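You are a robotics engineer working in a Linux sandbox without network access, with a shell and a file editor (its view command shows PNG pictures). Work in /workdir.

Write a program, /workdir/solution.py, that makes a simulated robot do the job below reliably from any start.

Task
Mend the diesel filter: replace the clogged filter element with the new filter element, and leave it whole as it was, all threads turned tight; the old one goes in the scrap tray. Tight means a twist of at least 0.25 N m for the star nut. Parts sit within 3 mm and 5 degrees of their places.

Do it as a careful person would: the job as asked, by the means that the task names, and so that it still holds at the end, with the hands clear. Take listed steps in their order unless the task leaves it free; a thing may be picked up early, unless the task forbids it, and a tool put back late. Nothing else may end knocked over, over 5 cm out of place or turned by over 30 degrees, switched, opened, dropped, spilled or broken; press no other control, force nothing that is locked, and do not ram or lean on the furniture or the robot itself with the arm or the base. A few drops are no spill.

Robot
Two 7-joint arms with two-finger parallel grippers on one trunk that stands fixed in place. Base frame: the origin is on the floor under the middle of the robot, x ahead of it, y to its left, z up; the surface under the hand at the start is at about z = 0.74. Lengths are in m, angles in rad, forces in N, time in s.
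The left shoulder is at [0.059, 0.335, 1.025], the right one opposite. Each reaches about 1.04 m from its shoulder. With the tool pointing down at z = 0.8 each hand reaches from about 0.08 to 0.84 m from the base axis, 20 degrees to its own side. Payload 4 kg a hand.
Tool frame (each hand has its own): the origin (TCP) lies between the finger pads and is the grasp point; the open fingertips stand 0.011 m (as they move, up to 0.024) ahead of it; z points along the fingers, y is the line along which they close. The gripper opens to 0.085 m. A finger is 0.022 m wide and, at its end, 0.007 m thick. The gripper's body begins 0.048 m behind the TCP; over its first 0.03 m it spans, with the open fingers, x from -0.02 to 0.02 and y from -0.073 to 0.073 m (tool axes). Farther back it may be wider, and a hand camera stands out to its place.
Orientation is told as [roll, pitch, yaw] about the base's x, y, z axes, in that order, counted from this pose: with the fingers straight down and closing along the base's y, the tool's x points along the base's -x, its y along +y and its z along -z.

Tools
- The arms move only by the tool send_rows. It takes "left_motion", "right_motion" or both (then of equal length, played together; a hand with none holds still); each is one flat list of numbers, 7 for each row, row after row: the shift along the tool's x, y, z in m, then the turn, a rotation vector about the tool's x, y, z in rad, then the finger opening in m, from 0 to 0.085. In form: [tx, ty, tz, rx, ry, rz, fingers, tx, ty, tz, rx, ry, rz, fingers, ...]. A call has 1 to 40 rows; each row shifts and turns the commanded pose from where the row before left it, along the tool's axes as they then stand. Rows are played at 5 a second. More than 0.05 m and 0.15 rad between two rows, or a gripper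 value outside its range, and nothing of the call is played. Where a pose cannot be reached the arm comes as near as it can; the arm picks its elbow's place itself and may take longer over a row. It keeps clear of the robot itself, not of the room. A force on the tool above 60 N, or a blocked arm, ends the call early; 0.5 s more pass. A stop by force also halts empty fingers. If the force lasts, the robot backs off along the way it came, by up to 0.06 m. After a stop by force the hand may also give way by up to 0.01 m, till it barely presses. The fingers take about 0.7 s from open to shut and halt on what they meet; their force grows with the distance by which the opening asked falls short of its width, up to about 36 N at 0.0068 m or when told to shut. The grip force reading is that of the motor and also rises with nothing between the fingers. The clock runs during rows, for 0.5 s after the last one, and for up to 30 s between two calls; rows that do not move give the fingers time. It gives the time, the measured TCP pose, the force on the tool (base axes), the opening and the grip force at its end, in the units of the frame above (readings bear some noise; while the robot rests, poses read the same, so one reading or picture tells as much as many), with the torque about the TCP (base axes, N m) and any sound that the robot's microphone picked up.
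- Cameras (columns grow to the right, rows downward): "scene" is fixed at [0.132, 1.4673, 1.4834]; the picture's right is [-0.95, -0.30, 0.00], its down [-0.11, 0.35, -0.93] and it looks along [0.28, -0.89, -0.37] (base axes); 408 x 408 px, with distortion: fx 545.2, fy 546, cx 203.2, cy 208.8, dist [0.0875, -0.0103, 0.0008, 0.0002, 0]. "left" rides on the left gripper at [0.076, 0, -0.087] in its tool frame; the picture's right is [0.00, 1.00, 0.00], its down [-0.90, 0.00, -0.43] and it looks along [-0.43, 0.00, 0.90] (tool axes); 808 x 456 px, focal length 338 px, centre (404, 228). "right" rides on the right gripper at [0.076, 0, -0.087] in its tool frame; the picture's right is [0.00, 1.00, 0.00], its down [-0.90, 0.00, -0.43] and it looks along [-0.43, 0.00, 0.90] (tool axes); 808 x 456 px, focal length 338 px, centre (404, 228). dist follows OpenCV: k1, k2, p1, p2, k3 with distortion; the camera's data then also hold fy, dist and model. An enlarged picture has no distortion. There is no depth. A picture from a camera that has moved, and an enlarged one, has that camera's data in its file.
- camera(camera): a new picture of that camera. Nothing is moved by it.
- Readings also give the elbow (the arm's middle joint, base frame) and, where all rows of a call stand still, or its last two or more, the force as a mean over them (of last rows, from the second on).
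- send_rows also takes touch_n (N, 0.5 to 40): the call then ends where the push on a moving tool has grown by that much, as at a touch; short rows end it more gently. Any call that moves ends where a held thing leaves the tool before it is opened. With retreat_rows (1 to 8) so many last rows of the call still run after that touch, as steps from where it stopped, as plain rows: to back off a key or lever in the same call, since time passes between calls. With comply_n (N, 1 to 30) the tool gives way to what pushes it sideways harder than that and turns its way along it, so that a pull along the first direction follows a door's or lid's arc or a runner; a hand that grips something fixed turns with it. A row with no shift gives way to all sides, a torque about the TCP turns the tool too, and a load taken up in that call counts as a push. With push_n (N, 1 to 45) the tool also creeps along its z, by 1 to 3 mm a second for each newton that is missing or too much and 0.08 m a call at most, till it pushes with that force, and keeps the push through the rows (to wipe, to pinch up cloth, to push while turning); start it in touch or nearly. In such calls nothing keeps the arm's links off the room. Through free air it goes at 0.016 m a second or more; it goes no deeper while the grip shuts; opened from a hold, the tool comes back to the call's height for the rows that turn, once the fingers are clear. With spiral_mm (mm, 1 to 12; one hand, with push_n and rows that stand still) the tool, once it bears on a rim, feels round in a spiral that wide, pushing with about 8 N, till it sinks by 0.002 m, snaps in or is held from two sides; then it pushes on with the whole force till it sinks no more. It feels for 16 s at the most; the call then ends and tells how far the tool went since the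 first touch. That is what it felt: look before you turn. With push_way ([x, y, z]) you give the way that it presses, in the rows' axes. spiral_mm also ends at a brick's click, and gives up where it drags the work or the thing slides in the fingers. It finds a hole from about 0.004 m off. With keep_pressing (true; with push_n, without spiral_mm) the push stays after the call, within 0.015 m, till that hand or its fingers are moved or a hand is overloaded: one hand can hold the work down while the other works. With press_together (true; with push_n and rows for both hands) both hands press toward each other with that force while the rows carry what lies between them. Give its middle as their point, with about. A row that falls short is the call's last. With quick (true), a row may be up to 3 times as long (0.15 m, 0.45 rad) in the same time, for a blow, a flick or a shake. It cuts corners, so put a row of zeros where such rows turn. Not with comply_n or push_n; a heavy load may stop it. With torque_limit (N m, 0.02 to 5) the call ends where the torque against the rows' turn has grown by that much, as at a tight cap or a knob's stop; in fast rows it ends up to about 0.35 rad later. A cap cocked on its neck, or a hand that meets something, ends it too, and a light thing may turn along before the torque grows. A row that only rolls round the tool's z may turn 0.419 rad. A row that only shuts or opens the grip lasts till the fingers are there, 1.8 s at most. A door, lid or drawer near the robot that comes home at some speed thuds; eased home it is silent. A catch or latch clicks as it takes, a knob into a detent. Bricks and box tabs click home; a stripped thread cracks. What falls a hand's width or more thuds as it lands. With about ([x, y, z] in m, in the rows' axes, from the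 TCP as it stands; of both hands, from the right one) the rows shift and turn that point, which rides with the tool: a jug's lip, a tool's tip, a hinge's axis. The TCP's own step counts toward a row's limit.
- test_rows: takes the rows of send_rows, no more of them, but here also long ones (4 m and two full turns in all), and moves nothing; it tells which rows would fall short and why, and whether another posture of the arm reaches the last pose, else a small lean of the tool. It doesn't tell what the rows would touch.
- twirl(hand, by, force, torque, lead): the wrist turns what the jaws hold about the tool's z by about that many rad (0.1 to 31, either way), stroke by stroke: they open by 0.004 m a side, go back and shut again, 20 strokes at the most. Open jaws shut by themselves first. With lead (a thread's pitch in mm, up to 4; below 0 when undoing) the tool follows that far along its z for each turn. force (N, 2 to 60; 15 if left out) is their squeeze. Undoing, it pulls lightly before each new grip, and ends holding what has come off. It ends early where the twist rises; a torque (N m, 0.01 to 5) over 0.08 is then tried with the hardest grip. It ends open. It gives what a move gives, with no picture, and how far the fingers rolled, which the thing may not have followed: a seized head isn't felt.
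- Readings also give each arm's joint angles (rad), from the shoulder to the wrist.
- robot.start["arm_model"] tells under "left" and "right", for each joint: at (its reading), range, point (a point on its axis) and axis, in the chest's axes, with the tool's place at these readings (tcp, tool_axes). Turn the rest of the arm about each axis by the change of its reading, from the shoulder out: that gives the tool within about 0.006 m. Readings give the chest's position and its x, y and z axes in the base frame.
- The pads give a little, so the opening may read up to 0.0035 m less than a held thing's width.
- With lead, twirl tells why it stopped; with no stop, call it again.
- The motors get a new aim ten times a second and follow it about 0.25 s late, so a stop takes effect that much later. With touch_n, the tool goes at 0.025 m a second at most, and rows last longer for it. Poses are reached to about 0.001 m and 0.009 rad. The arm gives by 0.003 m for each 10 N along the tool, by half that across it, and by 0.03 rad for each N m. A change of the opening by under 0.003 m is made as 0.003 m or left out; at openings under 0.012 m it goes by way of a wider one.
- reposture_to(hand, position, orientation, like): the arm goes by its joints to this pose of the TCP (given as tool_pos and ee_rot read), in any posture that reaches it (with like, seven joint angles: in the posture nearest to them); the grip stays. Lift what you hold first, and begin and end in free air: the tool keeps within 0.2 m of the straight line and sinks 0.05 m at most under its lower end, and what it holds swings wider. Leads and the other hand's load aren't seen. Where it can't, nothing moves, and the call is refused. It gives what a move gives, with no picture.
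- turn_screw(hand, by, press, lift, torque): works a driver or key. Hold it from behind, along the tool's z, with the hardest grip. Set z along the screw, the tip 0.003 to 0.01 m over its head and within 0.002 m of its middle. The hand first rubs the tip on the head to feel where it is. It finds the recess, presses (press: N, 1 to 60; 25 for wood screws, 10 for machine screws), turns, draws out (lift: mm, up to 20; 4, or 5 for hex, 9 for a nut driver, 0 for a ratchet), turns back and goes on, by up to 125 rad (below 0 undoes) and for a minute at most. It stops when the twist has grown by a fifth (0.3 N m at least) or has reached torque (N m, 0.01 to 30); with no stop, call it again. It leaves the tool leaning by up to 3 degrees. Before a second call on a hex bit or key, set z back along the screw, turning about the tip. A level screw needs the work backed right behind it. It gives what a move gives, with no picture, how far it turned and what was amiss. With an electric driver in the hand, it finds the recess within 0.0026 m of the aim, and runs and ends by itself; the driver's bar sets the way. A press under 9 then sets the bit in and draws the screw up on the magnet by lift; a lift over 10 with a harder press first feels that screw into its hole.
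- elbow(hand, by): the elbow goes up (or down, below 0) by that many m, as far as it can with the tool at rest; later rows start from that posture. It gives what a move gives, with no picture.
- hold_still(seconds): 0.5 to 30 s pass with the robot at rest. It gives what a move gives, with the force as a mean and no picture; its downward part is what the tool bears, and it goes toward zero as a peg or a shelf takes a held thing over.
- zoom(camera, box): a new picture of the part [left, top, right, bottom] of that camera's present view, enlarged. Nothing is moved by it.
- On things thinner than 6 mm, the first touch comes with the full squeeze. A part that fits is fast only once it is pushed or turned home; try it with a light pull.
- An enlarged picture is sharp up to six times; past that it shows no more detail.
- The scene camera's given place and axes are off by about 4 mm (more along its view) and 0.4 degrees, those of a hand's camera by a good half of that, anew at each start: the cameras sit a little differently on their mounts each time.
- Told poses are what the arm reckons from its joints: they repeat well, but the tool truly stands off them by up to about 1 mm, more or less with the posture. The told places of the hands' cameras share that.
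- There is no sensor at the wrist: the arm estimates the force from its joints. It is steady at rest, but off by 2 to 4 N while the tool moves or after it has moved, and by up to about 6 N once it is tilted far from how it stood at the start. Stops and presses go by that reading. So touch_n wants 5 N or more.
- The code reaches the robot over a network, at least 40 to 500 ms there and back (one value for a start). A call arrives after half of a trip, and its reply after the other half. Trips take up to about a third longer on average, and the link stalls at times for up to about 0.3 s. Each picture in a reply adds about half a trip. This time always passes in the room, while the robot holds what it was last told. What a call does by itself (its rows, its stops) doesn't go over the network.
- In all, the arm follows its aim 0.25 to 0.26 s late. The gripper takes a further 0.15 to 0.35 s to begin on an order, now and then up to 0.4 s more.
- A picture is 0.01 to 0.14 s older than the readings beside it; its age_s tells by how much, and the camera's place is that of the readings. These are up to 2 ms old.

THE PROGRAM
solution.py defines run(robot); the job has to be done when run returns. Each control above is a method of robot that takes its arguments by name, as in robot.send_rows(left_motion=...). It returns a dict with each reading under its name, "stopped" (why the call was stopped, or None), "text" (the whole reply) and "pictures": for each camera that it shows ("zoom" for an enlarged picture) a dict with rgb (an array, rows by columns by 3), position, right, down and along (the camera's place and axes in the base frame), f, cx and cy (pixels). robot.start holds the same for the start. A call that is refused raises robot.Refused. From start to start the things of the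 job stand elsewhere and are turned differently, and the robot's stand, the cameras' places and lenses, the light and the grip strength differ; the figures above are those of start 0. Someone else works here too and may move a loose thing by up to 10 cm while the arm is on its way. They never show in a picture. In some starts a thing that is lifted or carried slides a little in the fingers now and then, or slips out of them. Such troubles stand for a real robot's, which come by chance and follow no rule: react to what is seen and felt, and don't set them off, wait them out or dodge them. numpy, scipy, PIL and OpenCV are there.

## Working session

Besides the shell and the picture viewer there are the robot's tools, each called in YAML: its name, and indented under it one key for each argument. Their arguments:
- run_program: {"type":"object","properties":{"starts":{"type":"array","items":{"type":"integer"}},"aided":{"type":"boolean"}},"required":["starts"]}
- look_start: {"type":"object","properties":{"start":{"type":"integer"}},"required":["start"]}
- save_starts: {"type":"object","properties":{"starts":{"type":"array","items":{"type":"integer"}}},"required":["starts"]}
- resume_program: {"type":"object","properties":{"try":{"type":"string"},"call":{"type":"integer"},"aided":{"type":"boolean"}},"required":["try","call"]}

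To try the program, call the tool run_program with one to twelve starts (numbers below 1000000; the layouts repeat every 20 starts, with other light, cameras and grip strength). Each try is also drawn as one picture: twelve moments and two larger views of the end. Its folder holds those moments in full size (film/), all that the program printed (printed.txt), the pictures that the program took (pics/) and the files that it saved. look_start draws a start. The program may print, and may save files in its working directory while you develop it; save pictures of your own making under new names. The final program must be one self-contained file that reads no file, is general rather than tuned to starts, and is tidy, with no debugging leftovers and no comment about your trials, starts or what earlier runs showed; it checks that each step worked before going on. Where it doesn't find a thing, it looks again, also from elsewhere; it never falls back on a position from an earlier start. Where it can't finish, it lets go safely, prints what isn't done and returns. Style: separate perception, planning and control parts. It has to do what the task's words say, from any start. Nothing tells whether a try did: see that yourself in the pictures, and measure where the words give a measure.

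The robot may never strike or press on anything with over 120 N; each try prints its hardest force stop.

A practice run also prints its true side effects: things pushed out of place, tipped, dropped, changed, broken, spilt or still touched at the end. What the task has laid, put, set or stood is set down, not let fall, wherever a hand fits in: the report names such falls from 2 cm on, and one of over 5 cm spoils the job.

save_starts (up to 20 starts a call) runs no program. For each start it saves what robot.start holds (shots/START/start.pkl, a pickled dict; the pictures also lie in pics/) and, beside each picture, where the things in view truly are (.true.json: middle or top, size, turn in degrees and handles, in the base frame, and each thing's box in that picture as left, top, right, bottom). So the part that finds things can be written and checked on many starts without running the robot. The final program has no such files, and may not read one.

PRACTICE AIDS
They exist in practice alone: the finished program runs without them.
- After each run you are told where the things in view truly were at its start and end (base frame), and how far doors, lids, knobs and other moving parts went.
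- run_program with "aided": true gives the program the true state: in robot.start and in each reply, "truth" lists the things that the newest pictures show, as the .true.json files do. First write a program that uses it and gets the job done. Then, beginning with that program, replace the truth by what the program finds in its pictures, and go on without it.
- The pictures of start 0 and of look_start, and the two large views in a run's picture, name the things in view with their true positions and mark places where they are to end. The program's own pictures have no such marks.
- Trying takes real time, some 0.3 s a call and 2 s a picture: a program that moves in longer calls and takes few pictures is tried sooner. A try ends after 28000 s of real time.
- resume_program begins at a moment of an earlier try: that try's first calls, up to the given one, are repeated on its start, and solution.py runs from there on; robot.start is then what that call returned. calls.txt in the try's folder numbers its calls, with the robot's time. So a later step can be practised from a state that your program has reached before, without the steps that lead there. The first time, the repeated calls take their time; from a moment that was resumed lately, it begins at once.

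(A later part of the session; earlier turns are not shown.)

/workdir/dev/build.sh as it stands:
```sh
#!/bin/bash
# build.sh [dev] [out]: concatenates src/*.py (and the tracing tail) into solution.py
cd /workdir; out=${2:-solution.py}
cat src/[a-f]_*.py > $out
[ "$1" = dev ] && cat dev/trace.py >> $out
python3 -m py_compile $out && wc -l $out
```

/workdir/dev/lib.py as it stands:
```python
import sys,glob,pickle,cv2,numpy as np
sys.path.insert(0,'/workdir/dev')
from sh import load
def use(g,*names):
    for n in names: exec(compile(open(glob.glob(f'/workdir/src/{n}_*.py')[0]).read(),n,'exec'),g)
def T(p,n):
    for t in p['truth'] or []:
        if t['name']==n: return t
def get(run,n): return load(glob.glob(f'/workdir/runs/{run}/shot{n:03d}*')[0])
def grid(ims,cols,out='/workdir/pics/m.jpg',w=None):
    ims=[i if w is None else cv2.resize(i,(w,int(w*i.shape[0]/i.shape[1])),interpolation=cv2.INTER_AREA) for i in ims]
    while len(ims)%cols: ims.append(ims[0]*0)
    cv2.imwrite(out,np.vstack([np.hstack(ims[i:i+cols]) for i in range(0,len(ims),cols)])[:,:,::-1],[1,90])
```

```bash
cd /workdir; cat src/d_planning.py; cat dev/e16.py
```

```text
# ======================================================================================
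# Planning
# ======================================================================================

SHOULDERS = {"left": np.array([0.059, 0.335, 1.025]), "right": np.array([0.059, -0.335, 1.025])}
WRIST_BEHIND_TCP = 0.31
WRIST_REACH = (0.31, 0.715)     # least and greatest distance of the wrist from the shoulder
WRIST_TURN = 2.8                # how far the last joint may be wound from its middle
GRASP_TURN = 2.48               # the same for a grasp, which may yet be turned to fit the nut's lobes
TRAY_TILT, TRAY_TURN = 0.55, -2.64      # the tray lies beyond the reach of an upright hand
TILT_RANGE = (-1.2, 0.75)       # of a hand near the bench: with its camera up, and down
PUTTING_TURNS = (0.9, -0.9, 1.2, -1.2, 0.6, -0.6, 1.5, -1.5, 1.9, -1.9, 0.0, 2.3, -2.3)
PAD_POINTS = sorted(MM * np.array([*product((0, 4, -4, 8, -8), (0,), (0, 4, 8, 12, 15))]), key=np.linalg.norm)
TIPPING_HEIGHT = 1.0
HOVER = 60 * MM
SHOVE = 70 * MM
FULL_OPENING = 85 * MM


class Scene:
    """What is known of the bench: the filter, the parts mounted on it, and the loose things."""

    def __init__(self, filter_pose):
        self.filter = filter_pose
        self.mounted = [OLD_ELEMENT, PLATE, DOME, NUT]
        self.board = None
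        self.places = {part: self.seat(part) for part in self.mounted}
        self.obstacles = []     # posts where the hand met something unseen

    @property
    def stud_tip(self):
        return self.filter.p + BOWL.height * UP

    def seat(self, part):
        return Pose(self.filter.p + part.seat * UP)

    def move_filter(self, pose):
        self.filter = pose.at_height(self.filter.p[2])
        for part in self.mounted:
            self.places[part] = Pose(at_height(pose.p, self.places[part].p[2]), self.places[part].R)

    def remove(self, part):
        self.places.pop(part, None)
        if part in self.mounted:
            self.mounted.remove(part)

    def record(self, part, pose):
        """Notes where a part is. It can't reach into the floor under it."""
        self.remove(part)
        points = pose.to_world(part.fallen.shape.skin) if pose.is_fallen else pose.p[None]
        self.places[part] = pose.shifted(max(np.quantile(self.floor(points) - points[:, 2], 0.97), 0) * UP)
        if flat_distance(pose.p, self.filter.p) < 12 * MM:
            self.mounted.append(part)

    def is_seated(self, part):
        return part in self.mounted and abs(self.places[part].p[2] - self.seat(part).p[2]) < part.seat_margin

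    def loose(self, but=None):
        return [(part, pose) for part, pose in self.places.items() if part not in self.mounted and part is not but]

    def screens(self, but=None):
        """The bodies that can hide the part `but` from a camera."""
        bodies = [Body(part.shape, pose) for part, pose in self.loose(but)]
        if but is not BOWL:
            left_out = (SPRING, PLATE) if but is SPRING else (but,)     # the plate's solid includes the spring
            bodies.append(Body(assembly([part for part in self.mounted if part not in left_out]).shape, self.filter))
        return bodies

    def posts(self, but, but_at=None):
        """Rows of (x, y, radius, top) for upright cylinders that enclose all things but one.
        The filter is left out where that one is on it."""
        posts = [part.post(pose) for part, pose in self.loose(but)]
        if but_at is None or flat_distance(but_at, self.filter.p) > 12 * MM:
            x, y, z = self.filter.p
            posts += [(x, y, DOME.radius, z + NUT.seat + NUT.height)]
            posts += [(*self.filter.to_world(point)[:2], radius, z + top) for point, radius, top in BOWL_POSTS]
        return np.array(posts + self.obstacles).reshape(-1, 4)

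    def credit(self, part, pose):
        """How far to believe a sighting: not at all where the part would reach into something else or among
        the printed cards behind the board, and less on the base plate, whose fittings resemble small parts."""
        if part is TRAY or (flat_distance(pose.p, self.filter.p) < 4 * MM and not pose.is_fallen):
            return 1.0
        posts, middle = self.posts(but=part), part.middle(pose)
        gaps = np.linalg.norm(posts[:, :2] - middle[:2], axis=1) - posts[:, 2]
        if np.any((gaps < 0) & (posts[:, 3] > middle[2] + 8 * MM)) or middle[0] > self.board.p[0] + 0.19:
            return 0.0
        return 0.3 if depth_inside(BOWL, self.filter, middle) > 0 else 1.0

    def floor(self, points):
        """The height of the bench, the board or the filter's base plate under each point."""
        return (BENCH_HEIGHT + BOARD.height * (depth_inside(BOARD, self.board, points) > 0)
                + BASE_PLATE * (depth_inside(BOWL, self.filter, points) > 0))

    def is_scrapped(self):
        middle = OLD_ELEMENT.middle(self.places[OLD_ELEMENT])
        return depth_inside(TRAY, self.places[TRAY], middle) > 15 * MM and middle[2] < BOARD_TOP + 55 * MM


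def depth_inside(part, pose, points):
    """How far each point lies inside the outline of a rectangular part; below 0 outside it."""
    return np.min(part.shape.loops[:, :2].max(0) - abs(pose.to_local(points)[..., :2]), -1)


def room_about(points, posts):
    """How far each point is from the nearest post."""
    return np.min(np.linalg.norm(points[..., None, :2] - posts[:, :2], axis=-1) - posts[:, 2], -1)


def heading(point, side="left"):
    return float(np.arctan2(*(point - SHOULDERS[side])[1::-1]))


def within_reach(tool, side="left"):
    """The tool's pose, drawn level towards or away from the shoulder as far as reach demands."""
    wrist = tool.p - WRIST_BEHIND_TCP * tool.R[:, 2] - SHOULDERS[side]
    level = at_height(wrist, 0)
    limits = np.sqrt(np.maximum(np.square(WRIST_REACH) - wrist[2] ** 2, 0.25 ** 2))
    return tool.shifted(unit(level) * np.clip(np.linalg.norm(level), *limits) - level)


def plain_posture(point, side):
    """Joint angles that about hold the tool down at this point, with the elbow straight above the way to it."""
    return [heading(point, side) * (-1 if side == "left" else 1), 0.2, 0.0, 1.4, 0.0, 1.55, 0.0]


def is_wound(joints, point, side):
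    """Whether the shoulder or the wrist has swung far from the plain posture, or the last joint is at its stop."""
    swing = abs(np.subtract(joints, plain_posture(point, side)))
    return max(swing[0], swing[4]) > 1.5 or joints[5] < 0.2 or swing[6] > 3.0


def easy_yaw(point):
    """The yaw that leaves the last joint in the middle of its range."""
    return heading(point) + TURN / 2


def viewpoints(point):
    """Poses from which the hand camera overlooks this place and its surroundings."""
    for turn, height in ((0.0, 1.08), (-1.5, 1.03), (1.5, 1.03)):
        tool = within_reach(Pose.of_tool(at_height(point, height), easy_yaw(point) + turn))
        lean = np.cross(-UP, unit(at_height(point, BOARD_TOP) - tool.p))
        yield within_reach(Pose(tool.p, rotation(0.8 * lean) @ tool.R))


def sweep_points():
    """Places whose surroundings together cover the bench in front of the robot."""
    return [np.array([x, y, BENCH_HEIGHT]) for x, y in ((0.5, 0.1), (0.45, 0.4), (0.7, 0.2), (0.5, -0.2))]


def calibration_poses(scene):
    for turn, sideways, height in ((2.1, 0.02, 0.975), (0.0, -0.02, 0.995), (-2.1, 0.02, 0.975)):
        tool = Pose.of_tool(at_height(scene.filter.p, height), easy_yaw(scene.filter.p) + turn)
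        yield within_reach(tool.shifted(sideways * tool.R[:, 1]))


def aside_pose(scene, right_turn):
    """Where the right hand waits, with its wrist a little farther from its stop."""
    point = np.array([0.28, np.clip(scene.filter.p[1] - 0.42, -0.55, -0.25), 1.15])
    return Pose.of_tool(point, heading(point, "right") - TURN / 2 + np.clip(right_turn, -2.4, 2.4))


def open_width(part):
    return min(part.grip_width + 22 * MM, FULL_OPENING)


def tool_over(part, point, turn):
    """The tool at this point as it is held for the part, with the wrist turned so."""
    return Pose.of_tool(point, easy_yaw(point) + turn, TRAY_TILT if part is OLD_ELEMENT else 0.0)


def off_centre(part, pose, yaw):
    """How far along its y a tool at this yaw has the part's axis from the TCP."""
    return -NUT_OFF_CENTRE * np.cos(5 * (yaw + TURN / 4 - pose.yaw)) if part is NUT else 0.0


def grasp_pose(part, pose, turn):
    """The tool's pose for holding the part, with the wrist turned about so."""
    tool = tool_over(part, pose.to_world(part.grip_height * UP), turn)
    if part is NUT:
        tool = Pose.of_tool(tool.p, nearest_angle(pose.yaw - TURN / 4, tool.yaw, TURN / 10))
    return tool.shifted(-off_centre(part, pose, tool.yaw) * tool.R[:, 1])


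def pose_in_hand(part, pose, tool):
    """Where the part comes to lie in the tool's frame when the pads close on it."""
    local = tool.inverse() @ pose
    axes = rotation(np.cross(local.R[:, 2], unit(local.R[:, 2] * [1, 0, 1]))) @ local.R
    return Pose([local.p[0], off_centre(part, pose, tool.yaw), local.p[2]], axes)


def hand_balls(tool, opening):
    """Centres and radii of balls that fill the fingers, the hand, its camera and the wrist."""
    pad, tip = opening / 2 / MM, finger_reach(opening) / MM
    finger = [(9, pad + 3, tip - 2, 2.5), (-9, pad + 3, tip - 2, 2.5), (0, pad + 5, tip - 13, 13),
              (0, pad + 13, -20, 18), (0, 50, -60, 26)]
    balls = MM * np.array([(x, side * y, z, radius) for side in (1, -1) for x, y, z, radius in finger]
                          + [(80, 0, -95, 35)] + [(0, 0, -z, 50) for z in (100, 170, 240, 310)])
    return tool.to_world(balls[:, :3]), balls[:, 3]


def floor_clearance(scene, tool, opening):
    centres, radii = hand_balls(tool, opening)
    return float(np.min(centres[:, 2] - radii - scene.floor(centres)))


def hand_clearance(scene, tool, opening, posts):
    """The least gap between the hand and the posts; below 0 also under the floor or out of reach."""
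    centres, radii = hand_balls(tool, opening)
    beside = np.linalg.norm(centres[:, None, :2] - posts[:, :2], axis=-1) - posts[:, 2]
    above = centres[:, 2:] - posts[:, 3]
    gap = np.min(np.hypot(np.maximum(beside, 0), np.maximum(above, 0)) - radii[:, None], initial=1.0)
    margin = min(floor_clearance(scene, tool, opening), 12 * MM - flat_distance(within_reach(tool).p, tool.p))
    return gap if margin > 0 else min(gap, margin)


def choose_turn(scene, part, pose, wanted):
    """The wrist's turn at which the hand holds the part at this pose with room about it, and that room."""
    limit = max(GRASP_TURN, abs(wanted))
    turns = np.clip(wanted + np.linspace(-5, 5, 51), -limit, limit)
    posts = scene.posts(but=part, but_at=pose.p)
    gaps = np.array([hand_clearance(scene, grasp_pose(part, pose, turn), open_width(part), posts) for turn in turns])
    best = np.argmax(np.minimum(gaps, 20 * MM) - 2 * MM * abs(turns - wanted))
    return turns[best], gaps[best]


def tipping_headings(part, pose):
    """The headings along which the fingers can take the part to tip it about their closing axis."""
    if np.sin(pose.lean) > 0.45:
        askew = np.linspace(-1, 1, 5) * min(0.9, (FULL_OPENING - part.fallen.grip_width) / 0.06)
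        return np.arctan2(pose.R[1, 2], pose.R[0, 2]) + np.r_[askew, askew + TURN / 2]
    return np.arctan2(pose.R[1, 0], pose.R[0, 0]) + np.arange(10) * TURN / 10


def pinch_point(part, pose, waist, closing_axis):
    """The point midway between the two places at which the pads meet a fallen part."""
    points = pose.to_world((star(0)[:, :3] if part is NUT else np.zeros((1, 3))) + waist * MM * UP)
    return (points[np.argmax(points @ closing_axis)] + points[np.argmin(points @ closing_axis)]) / 2


def putting_pose(part, in_hand, spot, turn, tilt):
    """The tool's pose, so turned and tilted, that has the held part's lowest point on the spot."""
    axes = Pose.of_tool(spot, easy_yaw(spot) + turn, tilt).R
    return part.resting(axes @ in_hand.R, spot) @ in_hand.inverse()


def drawn_back(tool):
    return tool.shifted(-HOVER * tool.R[:, 2])


def fits_hand(model, in_hand):
    """Whether the open hand can come over the fallen part without meeting it with the palm or a finger."""
    x, y, z = in_hand.to_world(model.shape.skin).T
    in_fingers_way = (abs(x) < 13 * MM) & (abs(y) > open_width(model) / 2 - 3 * MM) & (z < 15 * MM)
    return z.min() > -46 * MM and not in_fingers_way.any()


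def tipping_grasps(scene, part, pose):
    """Yields (cost, grasp, pose in hand, end tilt): ways to take a loose part and tip it upright,
    or as nearly so as the wrist allows. Low parts are taken with the pads' lowest corners."""
    model, posts = part.fallen, scene.posts(but=part)
    for yaw, tilt in product(tipping_headings(part, pose), np.linspace(*TILT_RANGE, 14)):
        axes = Pose.of_tool(pose.p, yaw, tilt).R
        lean = np.arctan2(pose.R[:2, 2] @ [np.cos(yaw), np.sin(yaw)], pose.R[2, 2])
        if abs(lean) > 2.6:
            lean = nearest_angle(lean, -np.pi * np.sign(tilt))
        end_tilt = np.clip(tilt + lean, *TILT_RANGE)
        pinches = [pinch_point(part, pose, waist, axes[:, 1]) for waist in model.waists]
        for on_pad, pinch in product(PAD_POINTS, pinches):
            grasp = Pose(pinch - axes @ on_pad, axes)
            in_hand = grasp.inverse() @ pose
            if floor_clearance(scene, grasp, open_width(model)) < 1.5 * MM or not fits_hand(model, in_hand):
                continue
            put = putting_pose(part, in_hand, 0 * UP, 0.0, end_tilt)
            centres, radii = hand_balls(put, model.grip_width)
            if min(floor_clearance(scene, grasp, model.grip_width), np.min(centres[:, 2] - radii)) > 1.5 * MM:
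                gap = min(hand_clearance(scene, tool, open_width(model), posts) for tool in (grasp, drawn_back(grasp)))
                if gap > 0:
                    effort = 0.1 * tilt ** 2 + 0.05 * end_tilt ** 2 + 10 * (np.linalg.norm(on_pad) - min(gap, 15 * MM))
                    yield (put @ in_hand).lean + abs(in_hand.R[1, 2]) + effort, grasp, in_hand, end_tilt
                break


def tipping_plans(scene, part, spots):
    """Yields (grasp, poses for setting the part down on one of the spots) for each way to tip it, the best first."""
    posts = scene.posts(but=part)
    grasps = [entry for pose in part.fallen.alike(scene.places[part]) for entry in tipping_grasps(scene, part, pose)]
    for _, grasp, in_hand, end_tilt in sorted(grasps, key=lambda entry: entry[0]):
        puts = [putting_pose(part, in_hand, spot, turn, end_tilt) for spot, turn in product(spots, PUTTING_TURNS)]
        yield grasp, [put for put in puts if hand_clearance(scene, put, open_width(part.fallen), posts) > 10 * MM]


def open_ways(scene, part):
    """The level directions in which a loose part can be pushed, those that lead into the open first."""
    pose, angles = scene.places[part], np.arange(24) * TURN / 24
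    ways = np.column_stack([np.cos(angles), np.sin(angles), 0 * angles])
    tracks = part.middle(pose) + np.linspace(0, SHOVE, 6)[:, None, None] * ways
    room, floors = room_about(tracks, scene.posts(but=part)), scene.floor(tracks)
    free = (room.min(0) > np.minimum(room[0], part.radius + 10 * MM) - 5 * MM) & (floors.max(0) <= floors[0])
    from_middle = np.linalg.norm((tracks[-1] - sweep_points()[0])[:, :2], axis=1)
    merit = np.minimum(room[-1], 90 * MM) - 0.3 * from_middle + floors[-1] + 15 * MM * abs(ways @ pose.R[:, 2])
    return ways[free][np.argsort(-merit[free])]


def shoves(scene, part):
    """Yields tool poses (start, end) between which the shut fingers push a cornered part into the open."""
    pose, posts = scene.places[part], scene.posts(but=part)
    skin, middle = pose.to_world(part.fallen.shape.skin[::7]), part.middle(pose)
    for way in open_ways(scene, part):
        tip = middle - (np.max((middle - skin) @ way) + 22 * MM) * way
        tip[2] = max(scene.floor(tip), scene.floor(middle)) + 8 * MM
        for tilt, turn in product((0.0, 0.35, -0.35, 0.7, -0.7), np.linspace(-GRASP_TURN, GRASP_TURN, 11)):
            start = Pose.of_tool(tip, easy_yaw(tip) + turn, tilt) @ Pose(-finger_reach(0.0) * UP)
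            tools = [drawn_back(start)] + [start.shifted(run * way) for run in np.linspace(0, SHOVE, 4)]
            if (min(hand_clearance(scene, tool, 0.0, posts) for tool in tools) > 2 * MM
                    and hand_clearance(scene, start, 0.0, np.insert(skin, 2, 0, axis=1)) > 5 * MM):
                yield start, tools[-1]


def route(start, target, safe_height):
    """The corners of a way up, across at the safe height or above, and down to the target."""
    low_ends = [pose for pose in (start, target) if pose.p[2] < safe_height - MM and is_far(start, target)]
    return [within_reach(pose.at_height(safe_height)) for pose in low_ends] + [target]


def is_far(start, target):
    return flat_distance(start.p, target.p) > 15 * MM or np.linalg.norm(rotation_vector(start.R.T @ target.R)) > 0.5


def carrying_pose(part, in_hand, foot, turn):
    """The tool's pose that has the held part stand upright with its foot at this point."""
    axes = tool_over(part, foot, turn).R
    axis = axes @ in_hand.R[:, 2]
    axes = rotation(unit(np.cross(axis, UP)) * np.arccos(np.clip(axis[2], -1, 1))) @ axes
    return Pose(foot - axes @ in_hand.p, axes)


def stud_view(scene, part, turn, holding):
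    """The tool's pose for a look at the stud, from where the part will be brought to it."""
    tool = tool_over(part, scene.stud_tip + (part.clearance + part.grip_height) * UP, turn)
    return within_reach(tool.shifted(-45 * MM * holding * tool.R[:, 0]))


def parking_spots(scene, part, overview):
    """Level places of bare wood in sight near the filter, clear of all things, the best first."""
    x, y = np.meshgrid(*[np.arange(-0.4, 0.41, 0.01)] * 2)
    spots = at_height(scene.filter.p, BENCH_HEIGHT) + np.column_stack([x.ravel(), y.ravel(), 0 * x.ravel()])
    inside = depth_inside(BOARD, scene.board, spots)
    spots[inside > 0, 2] += BOARD.height
    reach = np.linalg.norm((spots - SHOULDERS["left"])[:, :2], axis=1)
    tray = scene.places[TRAY].p
    way_to_tray = tray + 0.13 * unit(SHOULDERS["left"] - tray)
    posts = np.vstack([scene.posts(but=part), [*way_to_tray[:2], 0.05, 0]])
    gap = room_about(spots, posts) - part.radius
    usable = ((gap > 30 * MM) & (abs(inside) > part.radius + 20 * MM) & (reach > 0.33)
              & (reach < max(flat_distance(scene.filter.p, SHOULDERS["left"]), 0.55)))
    usable[usable] = overview.share("wood", spots[usable, None] + patch((15, 0), (30, 0), (45, 0)))[1] > 0.9
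    merit = np.minimum(gap, 65 * MM) - 0.5 * np.linalg.norm((spots - scene.filter.p)[:, :2], axis=1)
    if part is not DOME:    # small parts roll far if they fall, so they are kept back from the bench's edge
        merit -= np.maximum(0.5 - spots[:, 0], 0)
    chosen = []
    while usable.any():
        chosen.append(spots[usable][merit[usable].argmax()])
        usable &= np.linalg.norm(spots - chosen[-1], axis=1) > 70 * MM
    return chosen


def scrap_spot(scene):
    tray = at_height(scene.places[TRAY].p, BOARD_TOP + TRAY_FLOOR)
    return tray + 12 * MM * unit(at_height(SHOULDERS["left"] - tray, 0))


from e15 import *
# mounted spring
def j2(a):
    run,n,T=L[a]; p=get(run,n); sc,pal=scene_of(run,T,SPRING); F=Finder(mk(p,p['mount']),pal,sc.screens(but=SPRING)); c=middle(SPRING,T[SPRING]); o=f'{run[-2:]}:{n} tcp{p["tcp"][2]:.2f} z{c[2]:.3f}'
    for S in MODELS:
        P=replace(SPRING,shape=S,least_support=.2); g=sc.seat(SPRING).shifted([.001,-.001,0]); q=F.locate(P,g,.012)
        if q is None: o+=' | None'; continue
        a,b,_=support(Body(S,q),F.view,F.screens); o+=f' | {a/b:.2f} {flat_distance(q.p,c)*1e3:.1f} {(P.middle(q)-c)[2]*1e3:4.1f}'
    return o
MODELS=[SPRING.shape,Shape([ring(11,24,"far"),ring(11,24,"near"),ring(8.8,24,"near"),ring(11,1.5,'near')],[wall((11,2),(11,24))]),Shape([ring(11.2,24,"far"),ring(8.8,24,"near")],[wall((11,2),(11,24))])]
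L=[]
for r in (76,79,54,57):
    run=f'032_start{r}'; S=states(run); X=[(run,n,s[2]) for n,s in S.items() if s[3] is SPRING and s[0]=='zoom' and 'glance' in s[1] and s[2][SPRING][2]>.86 and s[2][SPRING][2]<.885 and s[2][SPRING][4]>100]; L+=X[:5]
with mp.Pool(2) as pool: print('\n'.join(pool.map(j2,range(len(L)),1)))
```

```bash
cd /workdir; cat src/e_control.py; cat dev/e15.py; cat dev/trace.py; ls runs | tail -40
```

```text
# ======================================================================================
# Control
# ======================================================================================

class Setback(Exception):
    """A step didn't work, and may be tried again."""


class Unfinished(Exception):
    """The job can't go on."""


class Arm:
    """Moves one arm by rows, and keeps track of the pose that it was last told (`aim`)."""

    MOST_ROWS = 40
    ROW_DECIMALS = 4    # the robot rounds each row to this many
    ROW_TURN = 0.14
    ROW_ROLL = 0.41     # allowed for a plain roll, in which the TCP sways by no more than ROW_SWAY
    ROW_SWAY = 1.2 * MM

    def __init__(self, robot, side):
        self.robot, self.side = robot, side
        self.sense = 1 if side == "left" else -1    # of the last joint about the tool's z
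        self.reading = robot.start
        self.aim = self.pose
        self.opening = min(self.width, FULL_OPENING)

    def _read(self, name):
        return self.reading[f"{self.side}_{name}"]

    @property
    def pose(self):
        return Pose(self._read("tool_pos"), Rotation.from_euler("xyz", self._read("ee_rot")).as_matrix() @ TOOL_DOWN)

    @property
    def width(self):
        return self._read("width")

    @property
    def joints(self):
        return self._read("joint angles")

    @property
    def twist(self):
        """The torque about the vertical that resists a clockwise turn."""
        return self._read("moment")[2]

    @property
    def yaw(self):
        """The aim's yaw, with whole turns counted as the last joint is wound."""
        return nearest_angle(self.aim.yaw, self._yaw_at(self.aim.p, self.joints[-1]))

    @property
    def turn(self):
        """How far the wrist is turned from the middle of its range."""
        return self.yaw - self._yaw_at(self.aim.p, 0.0)

    def _yaw_at(self, point, last_joint):
        return heading(point, self.side) + (TURN / 2 - last_joint) * self.sense

    def _rows(self, poses, pivot=Pose(0 * UP)):
        """The rows that lead from the aim through these poses, and the aim that they leave."""
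        aim, motion = self.aim, []
        for pose in poses:
            step = (aim @ pivot).inverse() @ pose @ pivot
            row = np.round([*step.p, *rotation_vector(step.R)], self.ROW_DECIMALS)
            aim = aim @ pivot @ Pose(row[:3], rotation(row[3:])) @ pivot.inverse()
            motion += [*row.tolist(), float(self.opening)]
        return {f"{self.side}_motion": motion}, aim

    def _play(self, poses, **options):
        """Plays a row for each pose. Tells whether the touch or twist asked for stopped them."""
        for first in range(0, len(poses), self.MOST_ROWS):
            rows, aim = self._rows(poses[first:first + self.MOST_ROWS], Pose(options.get("about", 0 * UP)))
            self.reading = self.robot.send_rows(**rows, **options)
            stopped = self.reading["stopped"] or ""
            fell_short = "out of reach" in self.reading["text"]
            self.aim = self.pose if stopped or fell_short or "push_n" in options else aim
            if "left the tool" in stopped:
                raise Setback("a part slipped out of the fingers")
            if fell_short or "its limit" in stopped or (stopped and not options):
                raise Setback("the arm was blocked" if stopped else "a pose was out of reach")
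            if stopped:
                return True
        return False

    def _line(self, start, start_yaw, target, step):
        """Poses along the straight line to the target, turning the way that the wrist can."""
        turn = nearest_angle(target.yaw, start_yaw if self._keeps_yaw(start, target) else self._yaw_at(target.p, 0.0))
        turn -= start_yaw
        start_lean = rotation(-start_yaw * UP) @ start.R
        lean = rotation_vector(start_lean.T @ rotation(-target.yaw * UP) @ target.R)
        shift = target.p - start.p
        count = int(np.ceil(max(np.linalg.norm(shift) / step, (abs(turn) + np.linalg.norm(lean)) / self.ROW_TURN, 1)))
        return [Pose(start.p + share * shift,
                     rotation((start_yaw + share * turn) * UP) @ start_lean @ rotation(share * lean))
                for share in np.arange(1, count + 1) / count], start_yaw + turn

    @staticmethod
    def _keeps_yaw(start, target):
        return abs(nearest_angle(target.yaw - start.yaw, 0)) < 0.1

    def _path(self, corners, step):
        poses, start, yaw = [], self.aim, self.yaw
        for corner in corners:
            line, yaw = self._line(start, yaw, corner, step)
            if is_far(start, corner):
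                line[:-1] = [within_reach(pose, self.side) for pose in line[:-1]]
            poses += line + [corner] * bool(corner is corners[-1] or corner.p[2] > start.p[2] + 5 * MM)
            start = corner
        return poses

    def can_move(self, *corners):
        """Whether the arm could go through these poses. Nothing is moved."""
        poses = self._path(corners, 0.03)
        rows, _ = self._rows([chunk[-1] for chunk in np.array_split(poses, min(len(poses), self.MOST_ROWS))])
        try:
            return "every row is in reach" in self.robot.test_rows(**rows)["text"]
        except self.robot.Refused:
            return False

    def move(self, *corners, step=0.025):
        """Goes through these poses along straight lines, and comes to rest at the last one."""
        self._play(self._path(corners, step))
        if np.linalg.norm(self.pose.p - self.aim.p) > 4 * MM:
            self.aim = self.pose

    def feel(self, target, force, step=4 * MM):
        """Goes slowly towards the target till it meets this force. Tells whether it did."""
        return self._play(self._line(self.aim, self.yaw, target, step)[0], touch_n=force)

    def unwind(self):
        """Brings a wound arm up and into the plain posture, before it meets a stop."""
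        if not is_wound(self.joints, self.aim.p, self.side):
            return
        roll, rise = -0.1 * self.joints[-1] * self.sense, max(1.03 - self.aim.p[2], 0.0)
        with suppress(Setback):
            self._play([(self.aim @ Pose.upright(0 * UP, share * roll)).shifted(share * rise * UP)
                        for share in np.linspace(0, 1, 11)[1:]])
        for point in (self.aim.p, SHOULDERS[self.side] + [0.4, 0, 0]):
            yaw = nearest_angle(self._yaw_at(point, 0.0), 0.0)
            target = within_reach(Pose.of_tool(at_height(point, 1.15), yaw), self.side)
            with suppress(self.robot.Refused):
                self.reading = self.robot.reposture_to(hand=self.side, position=target.p.tolist(),
                                                       orientation=[0, 0, yaw], like=plain_posture(point, self.side))
                self.aim = self.pose
                return

    def rise_to(self, height):
        if self.aim.p[2] < height - MM:
            self.move(self.aim.at_height(height))

    def travel(self, target, safe_height, step=0.03):
        self.move(*route(self.aim, target, safe_height), step=step)

    def set_fingers(self, opening):
        if abs(opening - self.opening) > MM:
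            self.opening = opening
            self._play([self.aim])

    def roll(self, angle, pivot, advance=0.0, press=0.0, step=ROW_ROLL, **options):
        """Turns about the tool's z through the pivot (clockwise from above), advancing along it.
        For the time of the turn, the tool aims deeper by `press`."""
        pivot = np.round(pivot, self.ROW_DECIMALS)
        step = min(step, max(self.ROW_SWAY / max(np.linalg.norm(pivot), MM), self.ROW_TURN))
        count = max(int(np.ceil(abs(angle) / step)), 1)
        stages = [(share, press) for share in np.arange(0 if press else 1, count + 1) / count] + [(1, 0)] * bool(press)
        return self._play([self.aim @ Pose.upright(pivot + (share * advance + depth) * UP, share * angle) @ Pose(-pivot)
                           for share, depth in stages], about=pivot.tolist(), **options)

    def feel_for_hole(self):
        self._play([self.aim] * 2, push_n=7, spiral_mm=3)

    def wait(self, seconds):
        self.reading = self.robot.hold_still(seconds=seconds)


# replay of searches (scan pictures) in recovery runs, with the scene taken from the logged truth
from ds import *
use(globals(),'a','b','c','d','e','f')
import re,sys,time,multiprocessing as mp
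NM={P.name:P for P in (TRAY,BOWL,OLD_ELEMENT,NEW_ELEMENT,PLATE,DOME,NUT,SPRING)}
def states(run):
    T={}; out={}; cur=None
    for l in open(f'/workdir/runs/{run}/log.txt'):
        m=re.match(r'\d+ (zoom|camera) #(\d+) (\S+)',l)
        if m: cur=int(m[2]); out[cur]=[m[1],m[3],dict(T),None]; continue
        if re.match(r'\d',l): cur=None
        m=re.match(r' +T (\D+) (-?\d\S*) (\S+) (\S+) (\S+) (\S+)$',l)
        if m and m[1] in NM:
            T[NM[m[1]]]=[float(x) for x in m.groups()[1:]]
            if cur: out[cur][2]=dict(T)
        m=re.match(r' +locate (\D+) [\d.]+s',l)
        if m and cur and m[1] in NM: out[cur][3]=NM[m[1]]
    return out
def scene_of(run,T,P):
    s0=start(int(run.split('start')[1])); f=at_height([t for t in s0['truth'] if t['name']=='filter dome'][0]['centre'],.752)
    sc=Scene(Pose.upright(T[BOWL][:3],np.radians(T[BOWL][3]+90)) if BOWL in T else Pose(f)); sc.board=Pose(f+[.07,0,-.012]); sc.mounted=[]; sc.places={}
    for Q in (OLD_ELEMENT,NEW_ELEMENT,PLATE,DOME,NUT):
        if Q is P: continue
        if Q not in T:
            if Q in (OLD_ELEMENT,PLATE): sc.record(Q,sc.seat(Q))
        elif T[Q][4]<9 and T[Q][2]<.91: sc.record(Q,Pose(T[Q][:3]))
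    pal=Palette(mk(s0)); pal.adapt(mk(s0),sc.board); return sc,pal
def middle(P,t): return np.array(t[:3])+(P.height/2*UP if t[4]<9 else 0)
def job(a):
    run,n,P,T,kind=L[a]; p=get(run,n); sc,pal=scene_of(run,T,P); F=Finder(mk(p,p['mount']),pal,sc.screens(but=P)); c=middle(P,T[P])
    M=Mender.__new__(Mender); M.scene=sc; t=time.process_time()
    if not F.view.shows(F.view.project(c)[None])[0]: return None
    q=M.detect(F,P,c+[.05,.03,0],.25) if kind=='camera' else M.detect(F,P,c+[.005,.003,0],.025)
    o=f'{run[:3]}_{run.split("start")[1]}:{n} {kind[0]} {P.name} tilt {T[P][4]:.0f} {time.process_time()-t:.0f}s'
    for r in q[:3]:
        a,b,_=support(Body(P.seen_as(r).shape,r),F.view,F.screens); o+=f' | l{np.degrees(r.lean):.0f} d{flat_distance(P.middle(r),c)*1e3:.0f} z{(P.middle(r)-c)[2]*1e3:.0f} s{a/b:.2f}'
    return o+(' NONE' if not q else '')
if __name__=='__main__':
    L=[]
    for a in sys.argv[1:]:
        r,name,ns=a.split(':'); run=r.replace('_','_start'); S=states(run); P=[Q for Q in NM.values() if name in Q.name][0]
        L+=[(run,n,P,S[n][2],S[n][0]) for n in map(int,ns.split(','))]
    with mp.Pool(2) as pool:
        for o in pool.map(job,range(len(L)),1):
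            if o: print(o)


# ---- development tracing ----
import sys as _sys, time as _time, pickle as _pickle, traceback as _tb
_LOG = None; _TR = {}; _N = [0, 0]; _T0 = _time.time(); _SAVE = True; _M = [None]
_NAMES = {'filter dome': 'dome', 'star nut': 'star nut', 'diesel filter bowl': 'filter bowl', 'pressure plate': 'pressure plate',
          'clogged filter element': 'clogged element', 'new filter element': 'new element', 'filter job board': 'board', 'filter scrap': 'scrap tray', 'filter spring': 'spring'}
def _log(*a): print(*a, file=_LOG, flush=True)
def _f(v, k=1, n=4): return ' '.join(f'{x * k:.{n}f}' for x in v)
def _stack():
    out = []; f = _sys._getframe(2)
    while f:
        n = f.f_code.co_name
        if not n.startswith(('_', '<')) and n not in ('run', 'attempt', 'call') and f.f_globals is globals(): out.append(n)
        f = f.f_back
    return '/'.join(out[::-1])
def _truth(d):
    for t in d.get('truth') or []:
        if t['name'] in _NAMES or 'spring' in t['name']:
            c = t.get('centre', t.get('top')); z = t.get('foot_top_z', [c[2]])[0]
            v = (c[0], c[1], z if t.get('tilt', 0) < 9 else c[2], t['yaw'], t.get('tilt', 0)); n = _NAMES.get(t['name'], t['name'])
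            if _TR.get(n) != v: _log('      T', n, *v)
            _TR[n] = v
class _Proxy:
    def __init__(s, r): s.r = r; s.start = r.start; s.Refused = r.Refused; s.last = r.start
    def __getattr__(s, name):
        def call(**kw):
            d = getattr(s.r, name)(**kw); _N[0] += 1
            side = kw.get('hand') or ('right' if 'right_motion' in kw else 'left')
            if name in ('camera', 'zoom'):
                _N[1] += 1; _log(f'{_N[0]} {name} #{_N[1]} {_stack()}'); _truth(d)
                if _SAVE:
                    p = dict(list(d['pictures'].values())[0]); p['png'] = cv2.imencode('.png', p.pop('rgb'))[1].tobytes(); L = s.last
                    tag = _stack().replace('/look', '').split('/')[-1]
                    p.update(tag=tag, truth=d.get('truth'), tcp=np.array(L['left_tool_pos']), width=L['left_width'], cam=kw['camera'],
                             R=Rotation.from_euler('xyz', L['left_ee_rot']).as_matrix() @ TOOL_DOWN, stack=_stack(),
                             mount=_M[0].eye.mount if _M[0] else None)
                    _pickle.dump(p, open(f'shot{_N[1]:03d}_{tag}.pkl', 'wb'))
                return d
            if name == 'test_rows': _log(f'{_N[0]} test_rows', d['text'][:160].replace(chr(10), ' ')); return d
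            s.last = d; m = kw.get(side + '_motion'); o = {k: v for k, v in kw.items() if 'motion' not in k and k != 'about'}
            ex = [l.split('; the commanded')[0] for l in d['text'].split('\n') if l and not l.startswith(('time', 'left_', 'right_', 'chest', 'left joints', 'right joints'))]
            _log(f"{_N[0]} t{d['time']:.0f}/{_time.time() - _T0:.0f} {_stack()} {len(m) // 7 if m else name} {o or ''} p {_f(d[side + '_tool_pos'])} r {_f(d[side + '_ee_rot'], n=3)}"
                 f" F {_f(d[side + '_ft_force'], n=1)} Mz {d[side + '_moment'][2]} w {d[side + '_width']} j7 {d[side + '_joint angles'][-1]} j13 {d[side + '_joint angles'][0]:.1f} {d[side + '_joint angles'][2]:.1f}", *ex)
            return d
        return call
def _spy(cls, name):
    plain = getattr(cls, name)
    def _spied(s, part, guess, *a, **k):
        t = _time.process_time(); r = plain(s, part, guess, *a, **k); t = _time.process_time() - t
        v = _TR.get(part.name); e = ''
        if r is not None and v: e = 'err ' + _f((r.p if v[4] < 9 else part.middle(r)) - v[:3], 1e3, 1)
        if r is not None or t > 3 or _sys._getframe(1).f_code.co_name not in ('detect', '<listcomp>', 'locate_loose'):
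            _log(f'      {name} {part.name} {t:.1f}s', f'NONE near {_f(guess.p)}' if r is None else f'{_f(r.p)} yaw {np.degrees(r.yaw):.1f} lean {np.degrees(r.lean):.1f} moved {_f(r.p - guess.p, 1e3, 1)} m {s.merit(part, r):.0f}', e)
        return r
    setattr(cls, name, _spied)
_spy(Finder, 'locate'); _spy(Finder, 'locate_held')
_share0 = Finder.share
def _share1(s, colour, points):
    r = _share0(s, colour, points)
    if np.ndim(r[0]) == 0: _log('      share', colour, f'{r[0]:.2f} {r[1]:.2f}')
    return r
Finder.share = _share1
_init = Mender.__init__
def _new_init(s, robot): _init(s, robot); _M[0] = s
Mender.__init__ = _new_init
_run = run; _print = print
def print(*a, **k):
    _print(*a, **k)
    if 'file' not in k: _log('>>>', *a)
def run(robot):
    global _LOG
    _LOG = open('log.txt', 'w'); _N[:] = 0, 0; _TR.clear(); _truth(robot.start)
    try: _run(_Proxy(robot))
    except Exception: print(_tb.format_exc())
    if _M[0]: _log('mount', _f(_M[0].eye.mount, 1e3, 1))
032_start53
032_start54
032_start55
032_start56
032_start57
032_start59
032_start76
032_start79
033_start5000
033_start5001
033_start5002
033_start5003
033_start5004
033_start5005
033_start5006
033_start5007
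033_start5008
033_start5009
033_start5010
033_start5011
034_start41
034_start44
034_start47
034_start49
034_start52
034_start58
034_start63
034_start75
035_start53
035_start55
035_start59
035_start60
035_start61
035_start62
035_start64
035_start65
035_start66
035_start67
035_start68
035_start69
```

```bash
cd /workdir; cat dev/mock.py; cat dev/mockall.sh; cat dev/ds.py
```

```text
# kinematic mock with a fake Finder (real one on the start picture). usage: mock.py [slip=p] [mover=p] [seed=n] starts...
import pickle,json,glob,sys,os,numpy as np,time
_S=f'/tmp/sol{os.getpid()}.py'; os.system(f'/workdir/dev/build.sh dev {_S} >/dev/null')
exec(compile(open(_S).read(),_S,'exec')); os.remove(_S)
_SAVE=False
OPT={k:float(v) for k,v in (a.split('=') for a in sys.argv[1:] if '=' in a)}
PARTS={p.name:p for p in (BOARD,TRAY,BOWL,OLD_ELEMENT,NEW_ELEMENT,PLATE,DOME,NUT,SPRING)}
class FLAT: floor=staticmethod(lambda p:0)
class World:
    class Refused(Exception): pass
    def __init__(s,n):
        s.rng=np.random.default_rng(n+1000*int(OPT.get('seed',0)))
        s.start=pickle.load(open(f'/workdir/shots/{n%20}/start.pkl','rb')); s.d=dict(s.start); s.d.pop('pictures')
        s.P={}
        for f in glob.glob(f'/workdir/shots/{n%20}/pics/*.true.json'):
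            for t in json.load(open(f))['things']:
                if t['name'] in _NAMES:
                    P=PARTS[_NAMES[t['name']]]
                    s.P[P]=Pose.upright(np.array(t['top'])-[0,0,.004] if P is TRAY else at_height(t['centre'],t['foot_top_z'][0]),np.radians(t['yaw']+(90 if P in(BOWL,BOARD,TRAY) else 0)))
        f=at_height(s.P[DOME].p,.752); s.P[BOWL]=Pose(f); s.P[BOARD]=Pose(f+[.07,0,-.012])
        for P in (OLD_ELEMENT,PLATE,DOME,NUT): s.P[P]=Pose(f+P.seat*UP,s.P[P].R if P in s.P else np.eye(3))
        s.tool={h:Pose(s.d[h+'_tool_pos'],Rotation.from_euler('xyz',s.d[h+'_ee_rot']).as_matrix()@TOOL_DOWN) for h in('left','right')}
        s.j7={h:s.d[h+'_joint angles'][-1] for h in s.tool}; s.w=.085; s.asked=.085; s.held=None; s.thread=-0.3; s.t=0; s.engaged=True
        p=s.start['pictures']['left']; s.cam=s.tool['left'].inverse()@Pose(p['position'],np.column_stack([p[k] for k in('right','down','along')]))
        s.warn=set(); s.moved=False; s.maxD=0; s.minD=9
    def on_stud(s,P): return flat_distance(s.P[P].p,s.P[BOWL].p)<(1.4*MM if P is s.held else 3*MM) and s.P[P].p[2]+P.mouth<s.P[BOWL].p[2]+.165
    def floor(s,P,pose):
        f=s.P[BOWL].p; d=flat_distance(pose.p,f)
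        if d<1.4*MM or (d<4*MM and pose.p[2]+P.mouth<f[2]+.162): return f[2]+P.seat+(NUT_TRAVEL if P is NUT else 0)
        if d<P.radius: return f[2]+.165-P.mouth
        if np.all(abs(s.P[TRAY].to_local(pose.p)[:2])<[.06,.07]): return .756
        return .752 if np.all(abs(s.P[BOARD].to_local(pose.p)[:2])<[.16,.4]) else .74
    def drop(s,why):
        P=s.held; s.held=None; pose=s.P[P]
        if P is NUT and s.engaged: return
        z=s.floor(P,pose)
        if pose.p[2]-z>.02: s.warn.add(f'{why} {P.name} fell {pose.p[2]-z:.3f}')
        s.P[P]=Pose.upright(at_height(s.P[BOWL].p if flat_distance(pose.p,s.P[BOWL].p)<4*MM else pose.p,z),pose.yaw)
    def fingers(s,w):
        T=s.tool['left']; s.asked=w
        if s.held and w>s.held.grip_width: s.drop('released')
        if not s.held:
            s.w=w
            for P in (NUT,DOME,PLATE,OLD_ELEMENT,NEW_ELEMENT):
                if w<P.grip_width and np.linalg.norm(s.P[P].p+P.grip_height*UP-T.p)<.008:
                    s.held=P; s.w=P.grip_width; s.inh=T.inverse()@s.P[P]; s.z0=T.p[2]
                    if not s.on_stud(P): s.inh=pose_in_hand(P,s.P[P],T)
                    s.slip=s.rng.uniform(.003,.03) if s.rng.random()<OPT.get('slip',0) else 9
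                    break
    def twist(s): return .12+(max(0,-s.thread)*1.4 if s.engaged and s.held is NUT else 0)
    def reply(s,stopped=None,text=''):
        d=dict(s.d,stopped=stopped,text=text or stopped or '',time=s.t,left_width=round(s.w,4),left_moment=[0,0,round(s.twist()+s.rng.normal(0,.1),2)])
        for h,T in s.tool.items():
            d[h+'_tool_pos']=list(T.p.round(4)); d[h+'_ee_rot']=list(Rotation.from_matrix(T.R@TOOL_DOWN).as_euler('xyz').round(3)); d[h+'_joint angles']=plain_posture(T.p,h)[:6]+[round(s.j7[h],3)]
        return d
    def reposture_to(s,hand,position,orientation,like): s.tool[hand]=Pose.of_tool(position,orientation[2]); s.j7[hand]=like[-1]; return s.reply()
    def hold_still(s,seconds): s.t+=seconds; return s.reply()
    def send_rows(s,**k):
        h='left' if 'left_motion' in k else 'right'; sg=1 if h=='left' else -1
        m=np.reshape(k[h+'_motion'],(-1,7)); assert 1<=len(m)<=40; piv=np.array(k.get('about',[0,0,0.])); s.t+=.8; tw0=s.twist()
        if h=='left' and not s.moved and s.rng.random()<OPT.get('mover',0):
            c=[P for P in (NEW_ELEMENT,NUT,DOME,PLATE) if P is not s.held and flat_distance(s.P[P].p,s.P[BOWL].p)>.05]; P=c and c[s.rng.integers(len(c))]
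            if c and s.tool[h].p[2]>.93:
                q=s.P[P].shifted(at_height(s.rng.uniform(-.07,.07,2),0))
                if flat_distance(q.p,s.P[BOWL].p)>.14 and all(flat_distance(q.p,s.P[o].p)>.09 for o in c if o is not P):
                    s.P[P]=Pose(at_height(q.p,s.floor(P,q)),q.R); s.moved=True; _log('*** moved',P.name,s.P[P].p)
        for r in m:
            assert np.linalg.norm(r[:3])<=.05 and (np.linalg.norm(r[3:6])<=.15 or (abs(r[5])<=.419 and not r[3:5].any() and np.linalg.norm(r[:3])<.0003)) and 0<=r[6]<=.085,r
            s.t+=max(.2,np.linalg.norm(r[:3])/.025*('touch_n' in k),abs(r[5])/1.15)
            n=int(max(np.linalg.norm(r[:3])/.0005*('touch_n' in k),1))
            for _ in range(n):
                T0=s.tool[h]; T=T0@Pose(piv+r[:3]/n,rotation(r[3:6]/n))@Pose(-piv)
                dy=nearest_angle(T.yaw-T0.yaw,0); D=np.linalg.norm(T.p-.31*T.R[:,2]-SHOULDERS[h]); j=s.j7[h]+sg*(heading(T.p,h)-heading(T0.p,h)-dy)
                if h=='left': s.maxD=max(s.maxD,D); s.minD=min(s.minD,D)
                if D>.73 or D<.28 or abs(j)>max(3.07,abs(s.j7[h])+.02): s.warn.add(f'reach {_stack()} D={D:.3f} j7={j:.2f}'); return s.reply(text='out of reach')
                P=s.held if h=='left' else None; hit=False
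                if P is NUT and s.engaged:
                    s.thread+=dy; z=s.P[BOWL].p[2]+NUT.seat+max(s.thread,0)*NUT_PITCH/TURN
                    s.P[P]=Pose.upright(at_height(s.P[BOWL].p,z),(T@s.inh).yaw); hit=abs((T@s.inh).p[2]-z)>1.7*MM
                    if s.thread>6*TURN: s.engaged=False
                    if s.twist()>1.3: s.warn.add('overtight')
                    if s.twist()-tw0>k.get('torque_limit',9): s.tool[h]=T; s.j7[h]=j; return s.reply('the torque grew by the amount asked')
                elif P:
                    pose=T@s.inh; z=s.floor(P,s.P[P]); hit=pose.p[2]<z-.0005 and T.p[2]<T0.p[2]
                    if P is NUT and dy<0 and s.on_stud(P) and pose.p[2]<z+.0003: s.engaged=True; s.thread=6*TURN
                    if not hit: s.P[P]=pose
                    if flat_distance(pose.p,s.P[BOWL].p)>.005 and flat_distance(pose.p,s.P[BOWL].p)<P.radius+.004 and pose.p[2]<s.P[BOWL].p[2]+.16: s.warn.add(f'{P.name} hits stud {_stack()}')
                    if T.p[2]-s.z0>s.slip: s.drop('slip'); s.w=0; _log('*** slip'); s.tool[h]=T; s.j7[h]=j; return s.reply('the held thing left the tool')
                if h=='left':
                    for Q in (NEW_ELEMENT,OLD_ELEMENT,NUT,DOME,PLATE):
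                        q=s.P[Q].p
                        if Q is not P and flat_distance(q,T.p)>.06 and hand_clearance(FLAT,T,s.w,np.array([[*q[:2],Q.radius,q[2]+Q.height]]))<0 and flat_distance(within_reach(T).p,T.p)<.012: s.warn.add(f'hand near {Q.name} {_stack()}')
                if hit and 'touch_n' in k: return s.reply('the force on the tool changed by as much as was asked')
                s.tool[h]=T; s.j7[h]=j
            if h=='left' and r[6]!=s.asked: s.fingers(r[6]); s.t+=1
        if 'spiral_mm' in k:
            sh=at_height(s.P[BOWL].p-s.P[s.held].p,-.003)
            if np.linalg.norm(sh[:2])<.004: s.tool[h]=s.tool[h].shifted(sh); s.P[s.held]=s.tool[h]@s.inh
        return s.reply()
    def camera(s,camera,box=None):
        c=s.tool['left']@s.cam; f,cx,cy=338,404,228; s.t+=.3
        if box: assert 0<=box[0]<box[2]<=808 and 0<=box[1]<box[3]<=456,box; k=808/(box[2]-box[0]); f,cx,cy=f*k,(cx-box[0])*k,(cy-box[1])*k
        return dict(s.reply(),pictures={'zoom' if box else camera:dict(rgb=np.zeros((456,808,3),np.uint8),position=c.p,right=c.R[:,0],down=c.R[:,1],along=c.R[:,2],f=f,cx=cx,cy=cy)})
    zoom=camera
def fake(v): return v.rgb[200,400].sum()==0
def vis(self,part,pose):
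    pts=facing_edges(Body(part.shape,pose),self.view)[0]; return in_sight(pts,self.view,self.screens).mean()
_loc=Finder._candidates; _merit=Finder.merit; _share=Finder.share; _fit=fit
def cands(self,part,guess,radius,spread,count,floor=None):
    if not fake(self.view): yield from _loc(self,part,guess,radius,spread,count,floor); return
    if guess.is_fallen: return
    t=W.P[PARTS[part.name]]
    if flat_distance(t.p,guess.p)<radius+.002 and (floor or abs(t.p[2]-guess.p[2])<.007):
        t=t.shifted(W.rng.normal(0,OPT.get('noise',.0004),3))
        yield Pose(t.p,rotation((nearest_angle(t.yaw,guess.yaw,part.period)-t.yaw)*UP)@t.R if part.period else guess.R)
def merit(self,part,pose):
    if not fake(self.view): return _merit(self,part,pose)
    v=vis(self,part,pose)
    if v<part.least_visible+.1: _log('      (visible',part.name,round(v,2),')')
    return v*(v>part.least_visible)
def share(self,colour,points):
    if not fake(self.view): return _share(self,colour,points)
    seen=_share(self,colour,points)[0]; return seen,seen*(colour in('wood','blue'))
def fit(bodies,views,*a,**k):
    if not fake(views[0]): _fit(bodies,views,*a,**k)
Finder._candidates=cands; Finder.merit=merit; Finder.share=share
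_adapt=Palette.adapt; Palette.adapt=lambda s,v,b: None if fake(v) else _adapt(s,v,b)
Eye.calibrate=lambda s,*a: W.P[BOWL]
for n in [int(a) for a in sys.argv[1:] if '=' not in a]:
    os.makedirs(f'/tmp/m/{n}',exist_ok=True); os.chdir(f'/tmp/m/{n}'); W=World(n); t=time.time(); _print(n,end=' ')
    run(W); f=W.P[BOWL].p
    ok=all(np.linalg.norm(W.P[P].p-f-P.seat*UP)<.002 for P in (NEW_ELEMENT,PLATE,DOME,NUT)) and abs(W.P[OLD_ELEMENT].p[2]-.756)<1e-3
    _print(f'   ok={ok} twist={-W.thread*1.4:.2f} sim={W.t:.0f} calls={_N} cpu={time.time()-t:.0f} D={W.minD:.3f}..{W.maxD:.3f}',*W.warn)
#!/bin/bash
# mockall.sh [opts]: all 20 layouts; prints only what is not plain success
cd /workdir; (python3 dev/mock.py "$@" 0 1 2 3 4 5 6 7 8 9 > /tmp/a.txt 2>&1 & python3 dev/mock.py "$@" 10 11 12 13 14 15 16 17 18 19 > /tmp/b.txt 2>&1; wait)
cat /tmp/a.txt /tmp/b.txt | tr '\n' ' ' | sed -E 's/(D=[0-9.]+\.\.[0-9.]+)/\1/g; s/ ([0-9]{1,2} (The|Trying|Stopped|Traceback))/\n\1/g' | sed 's/The filter is mended. *//; s/Trying again: /T:/g' | cut -c1-330; echo
# dataset helpers: truth poses of parts in stored shots, calibrated mounts
from lib import *
import os,json
use(globals(),'a','b','c')
TN={'filter dome':DOME,'star nut':NUT,'diesel filter bowl':BOWL,'pressure plate':PLATE,'clogged filter element':OLD_ELEMENT,'new filter element':NEW_ELEMENT,'filter job board':BOARD,'filter scrap':TRAY}
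def truth(ts):
    out={}
    for t in ts or []:
        P=TN.get(t['name'])
        if P is None: continue
        yaw=np.radians(t['yaw']+(90 if P in(BOWL,BOARD,TRAY) else 0))
        out[P]=(Pose.upright(np.array(t['top'])-[0,0,.004] if P is TRAY else at_height(t['centre'],t['foot_top_z'][0]),yaw),t.get('tilt',0))
    return out
def mk(p,mount=np.zeros(6)): return View(p,Pose(p['tcp'],p['R']),p['width'],mount)
def draw(p,v,bodies,screens=(),txt=''):
    im=p['rgb'].copy(); cs,_=cv2.findContours(v.clear,cv2.RETR_LIST,cv2.CHAIN_APPROX_SIMPLE); cv2.drawContours(im,cs,-1,(0,255,255),1)
    for i,b in enumerate(bodies):
        pts,nm,f,off,con=match_edges(b,v,[*screens,*bodies[:i],*bodies[i+1:]],MM)
        for u,o,c in zip(v.project(b.pose.to_world(pts)),off,con):
            cv2.circle(im,(int(u[0]*16),int(u[1]*16)),20,(0,0,255) if abs(o)<1 and c>.05 else (255,0,255),-1,cv2.LINE_AA,4)
    cv2.putText(im,txt,(4,20),0,.7,(255,255,0),2)
    return im
RUNS=sorted(r for r in os.listdir('/workdir/runs') if r[:3] in('009','010','011'))
def shots(run): return [load(f) for f in sorted(glob.glob(f'/workdir/runs/{run}/shot*.pkl'))]
def start(n):
    s=pickle.load(open(f'/workdir/shots/{n}/start.pkl','rb')); p=dict(s['pictures']['left'])
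    p.update(tcp=s['left_tool_pos'],R=Rotation.from_euler('xyz',s['left_ee_rot']).as_matrix()@TOOL_DOWN,width=s['left_width'],cam='left',tag='start',file=str(n),truth=sum([json.load(open(f))['things'] for f in glob.glob(f'/workdir/shots/{n}/pics/*.true.json')],[]))
    return p
MOUNTS=pickle.load(open('/workdir/dev/mounts.pkl','rb'))
if __name__=='__main__':
    for run in RUNS:
        ps=[p for p in shots(run) if p['tag']=='calib']; vs=[mk(p) for p in ps]; t={}
        for p in ps: t.update(truth(p['truth']))
        B=[Body(P.shape,t[P][0],(.005,.005,.0005,0,0,.05 if P.period else 0)) for P in (BOWL,DOME,NUT)]
        fit(B,vs,reaches=np.array([6,4,3,2,1,.6])*MM,mount_slack=(.003,)*3+(.004,)*3); MOUNTS[run]=vs[0].mount
        print(run,len(ps),np.round(vs[0].mount*1e3,1),[np.round((b.pose.p-t[P][0].p)*1e3,1).tolist() for b,P in zip(B,(BOWL,DOME,NUT))],[round(min(float(support(b,v,[o for o in B if o is not b])[0]) for v in vs),2) for b in B])
    pickle.dump(MOUNTS,open('/workdir/dev/mounts.pkl','wb'))
```

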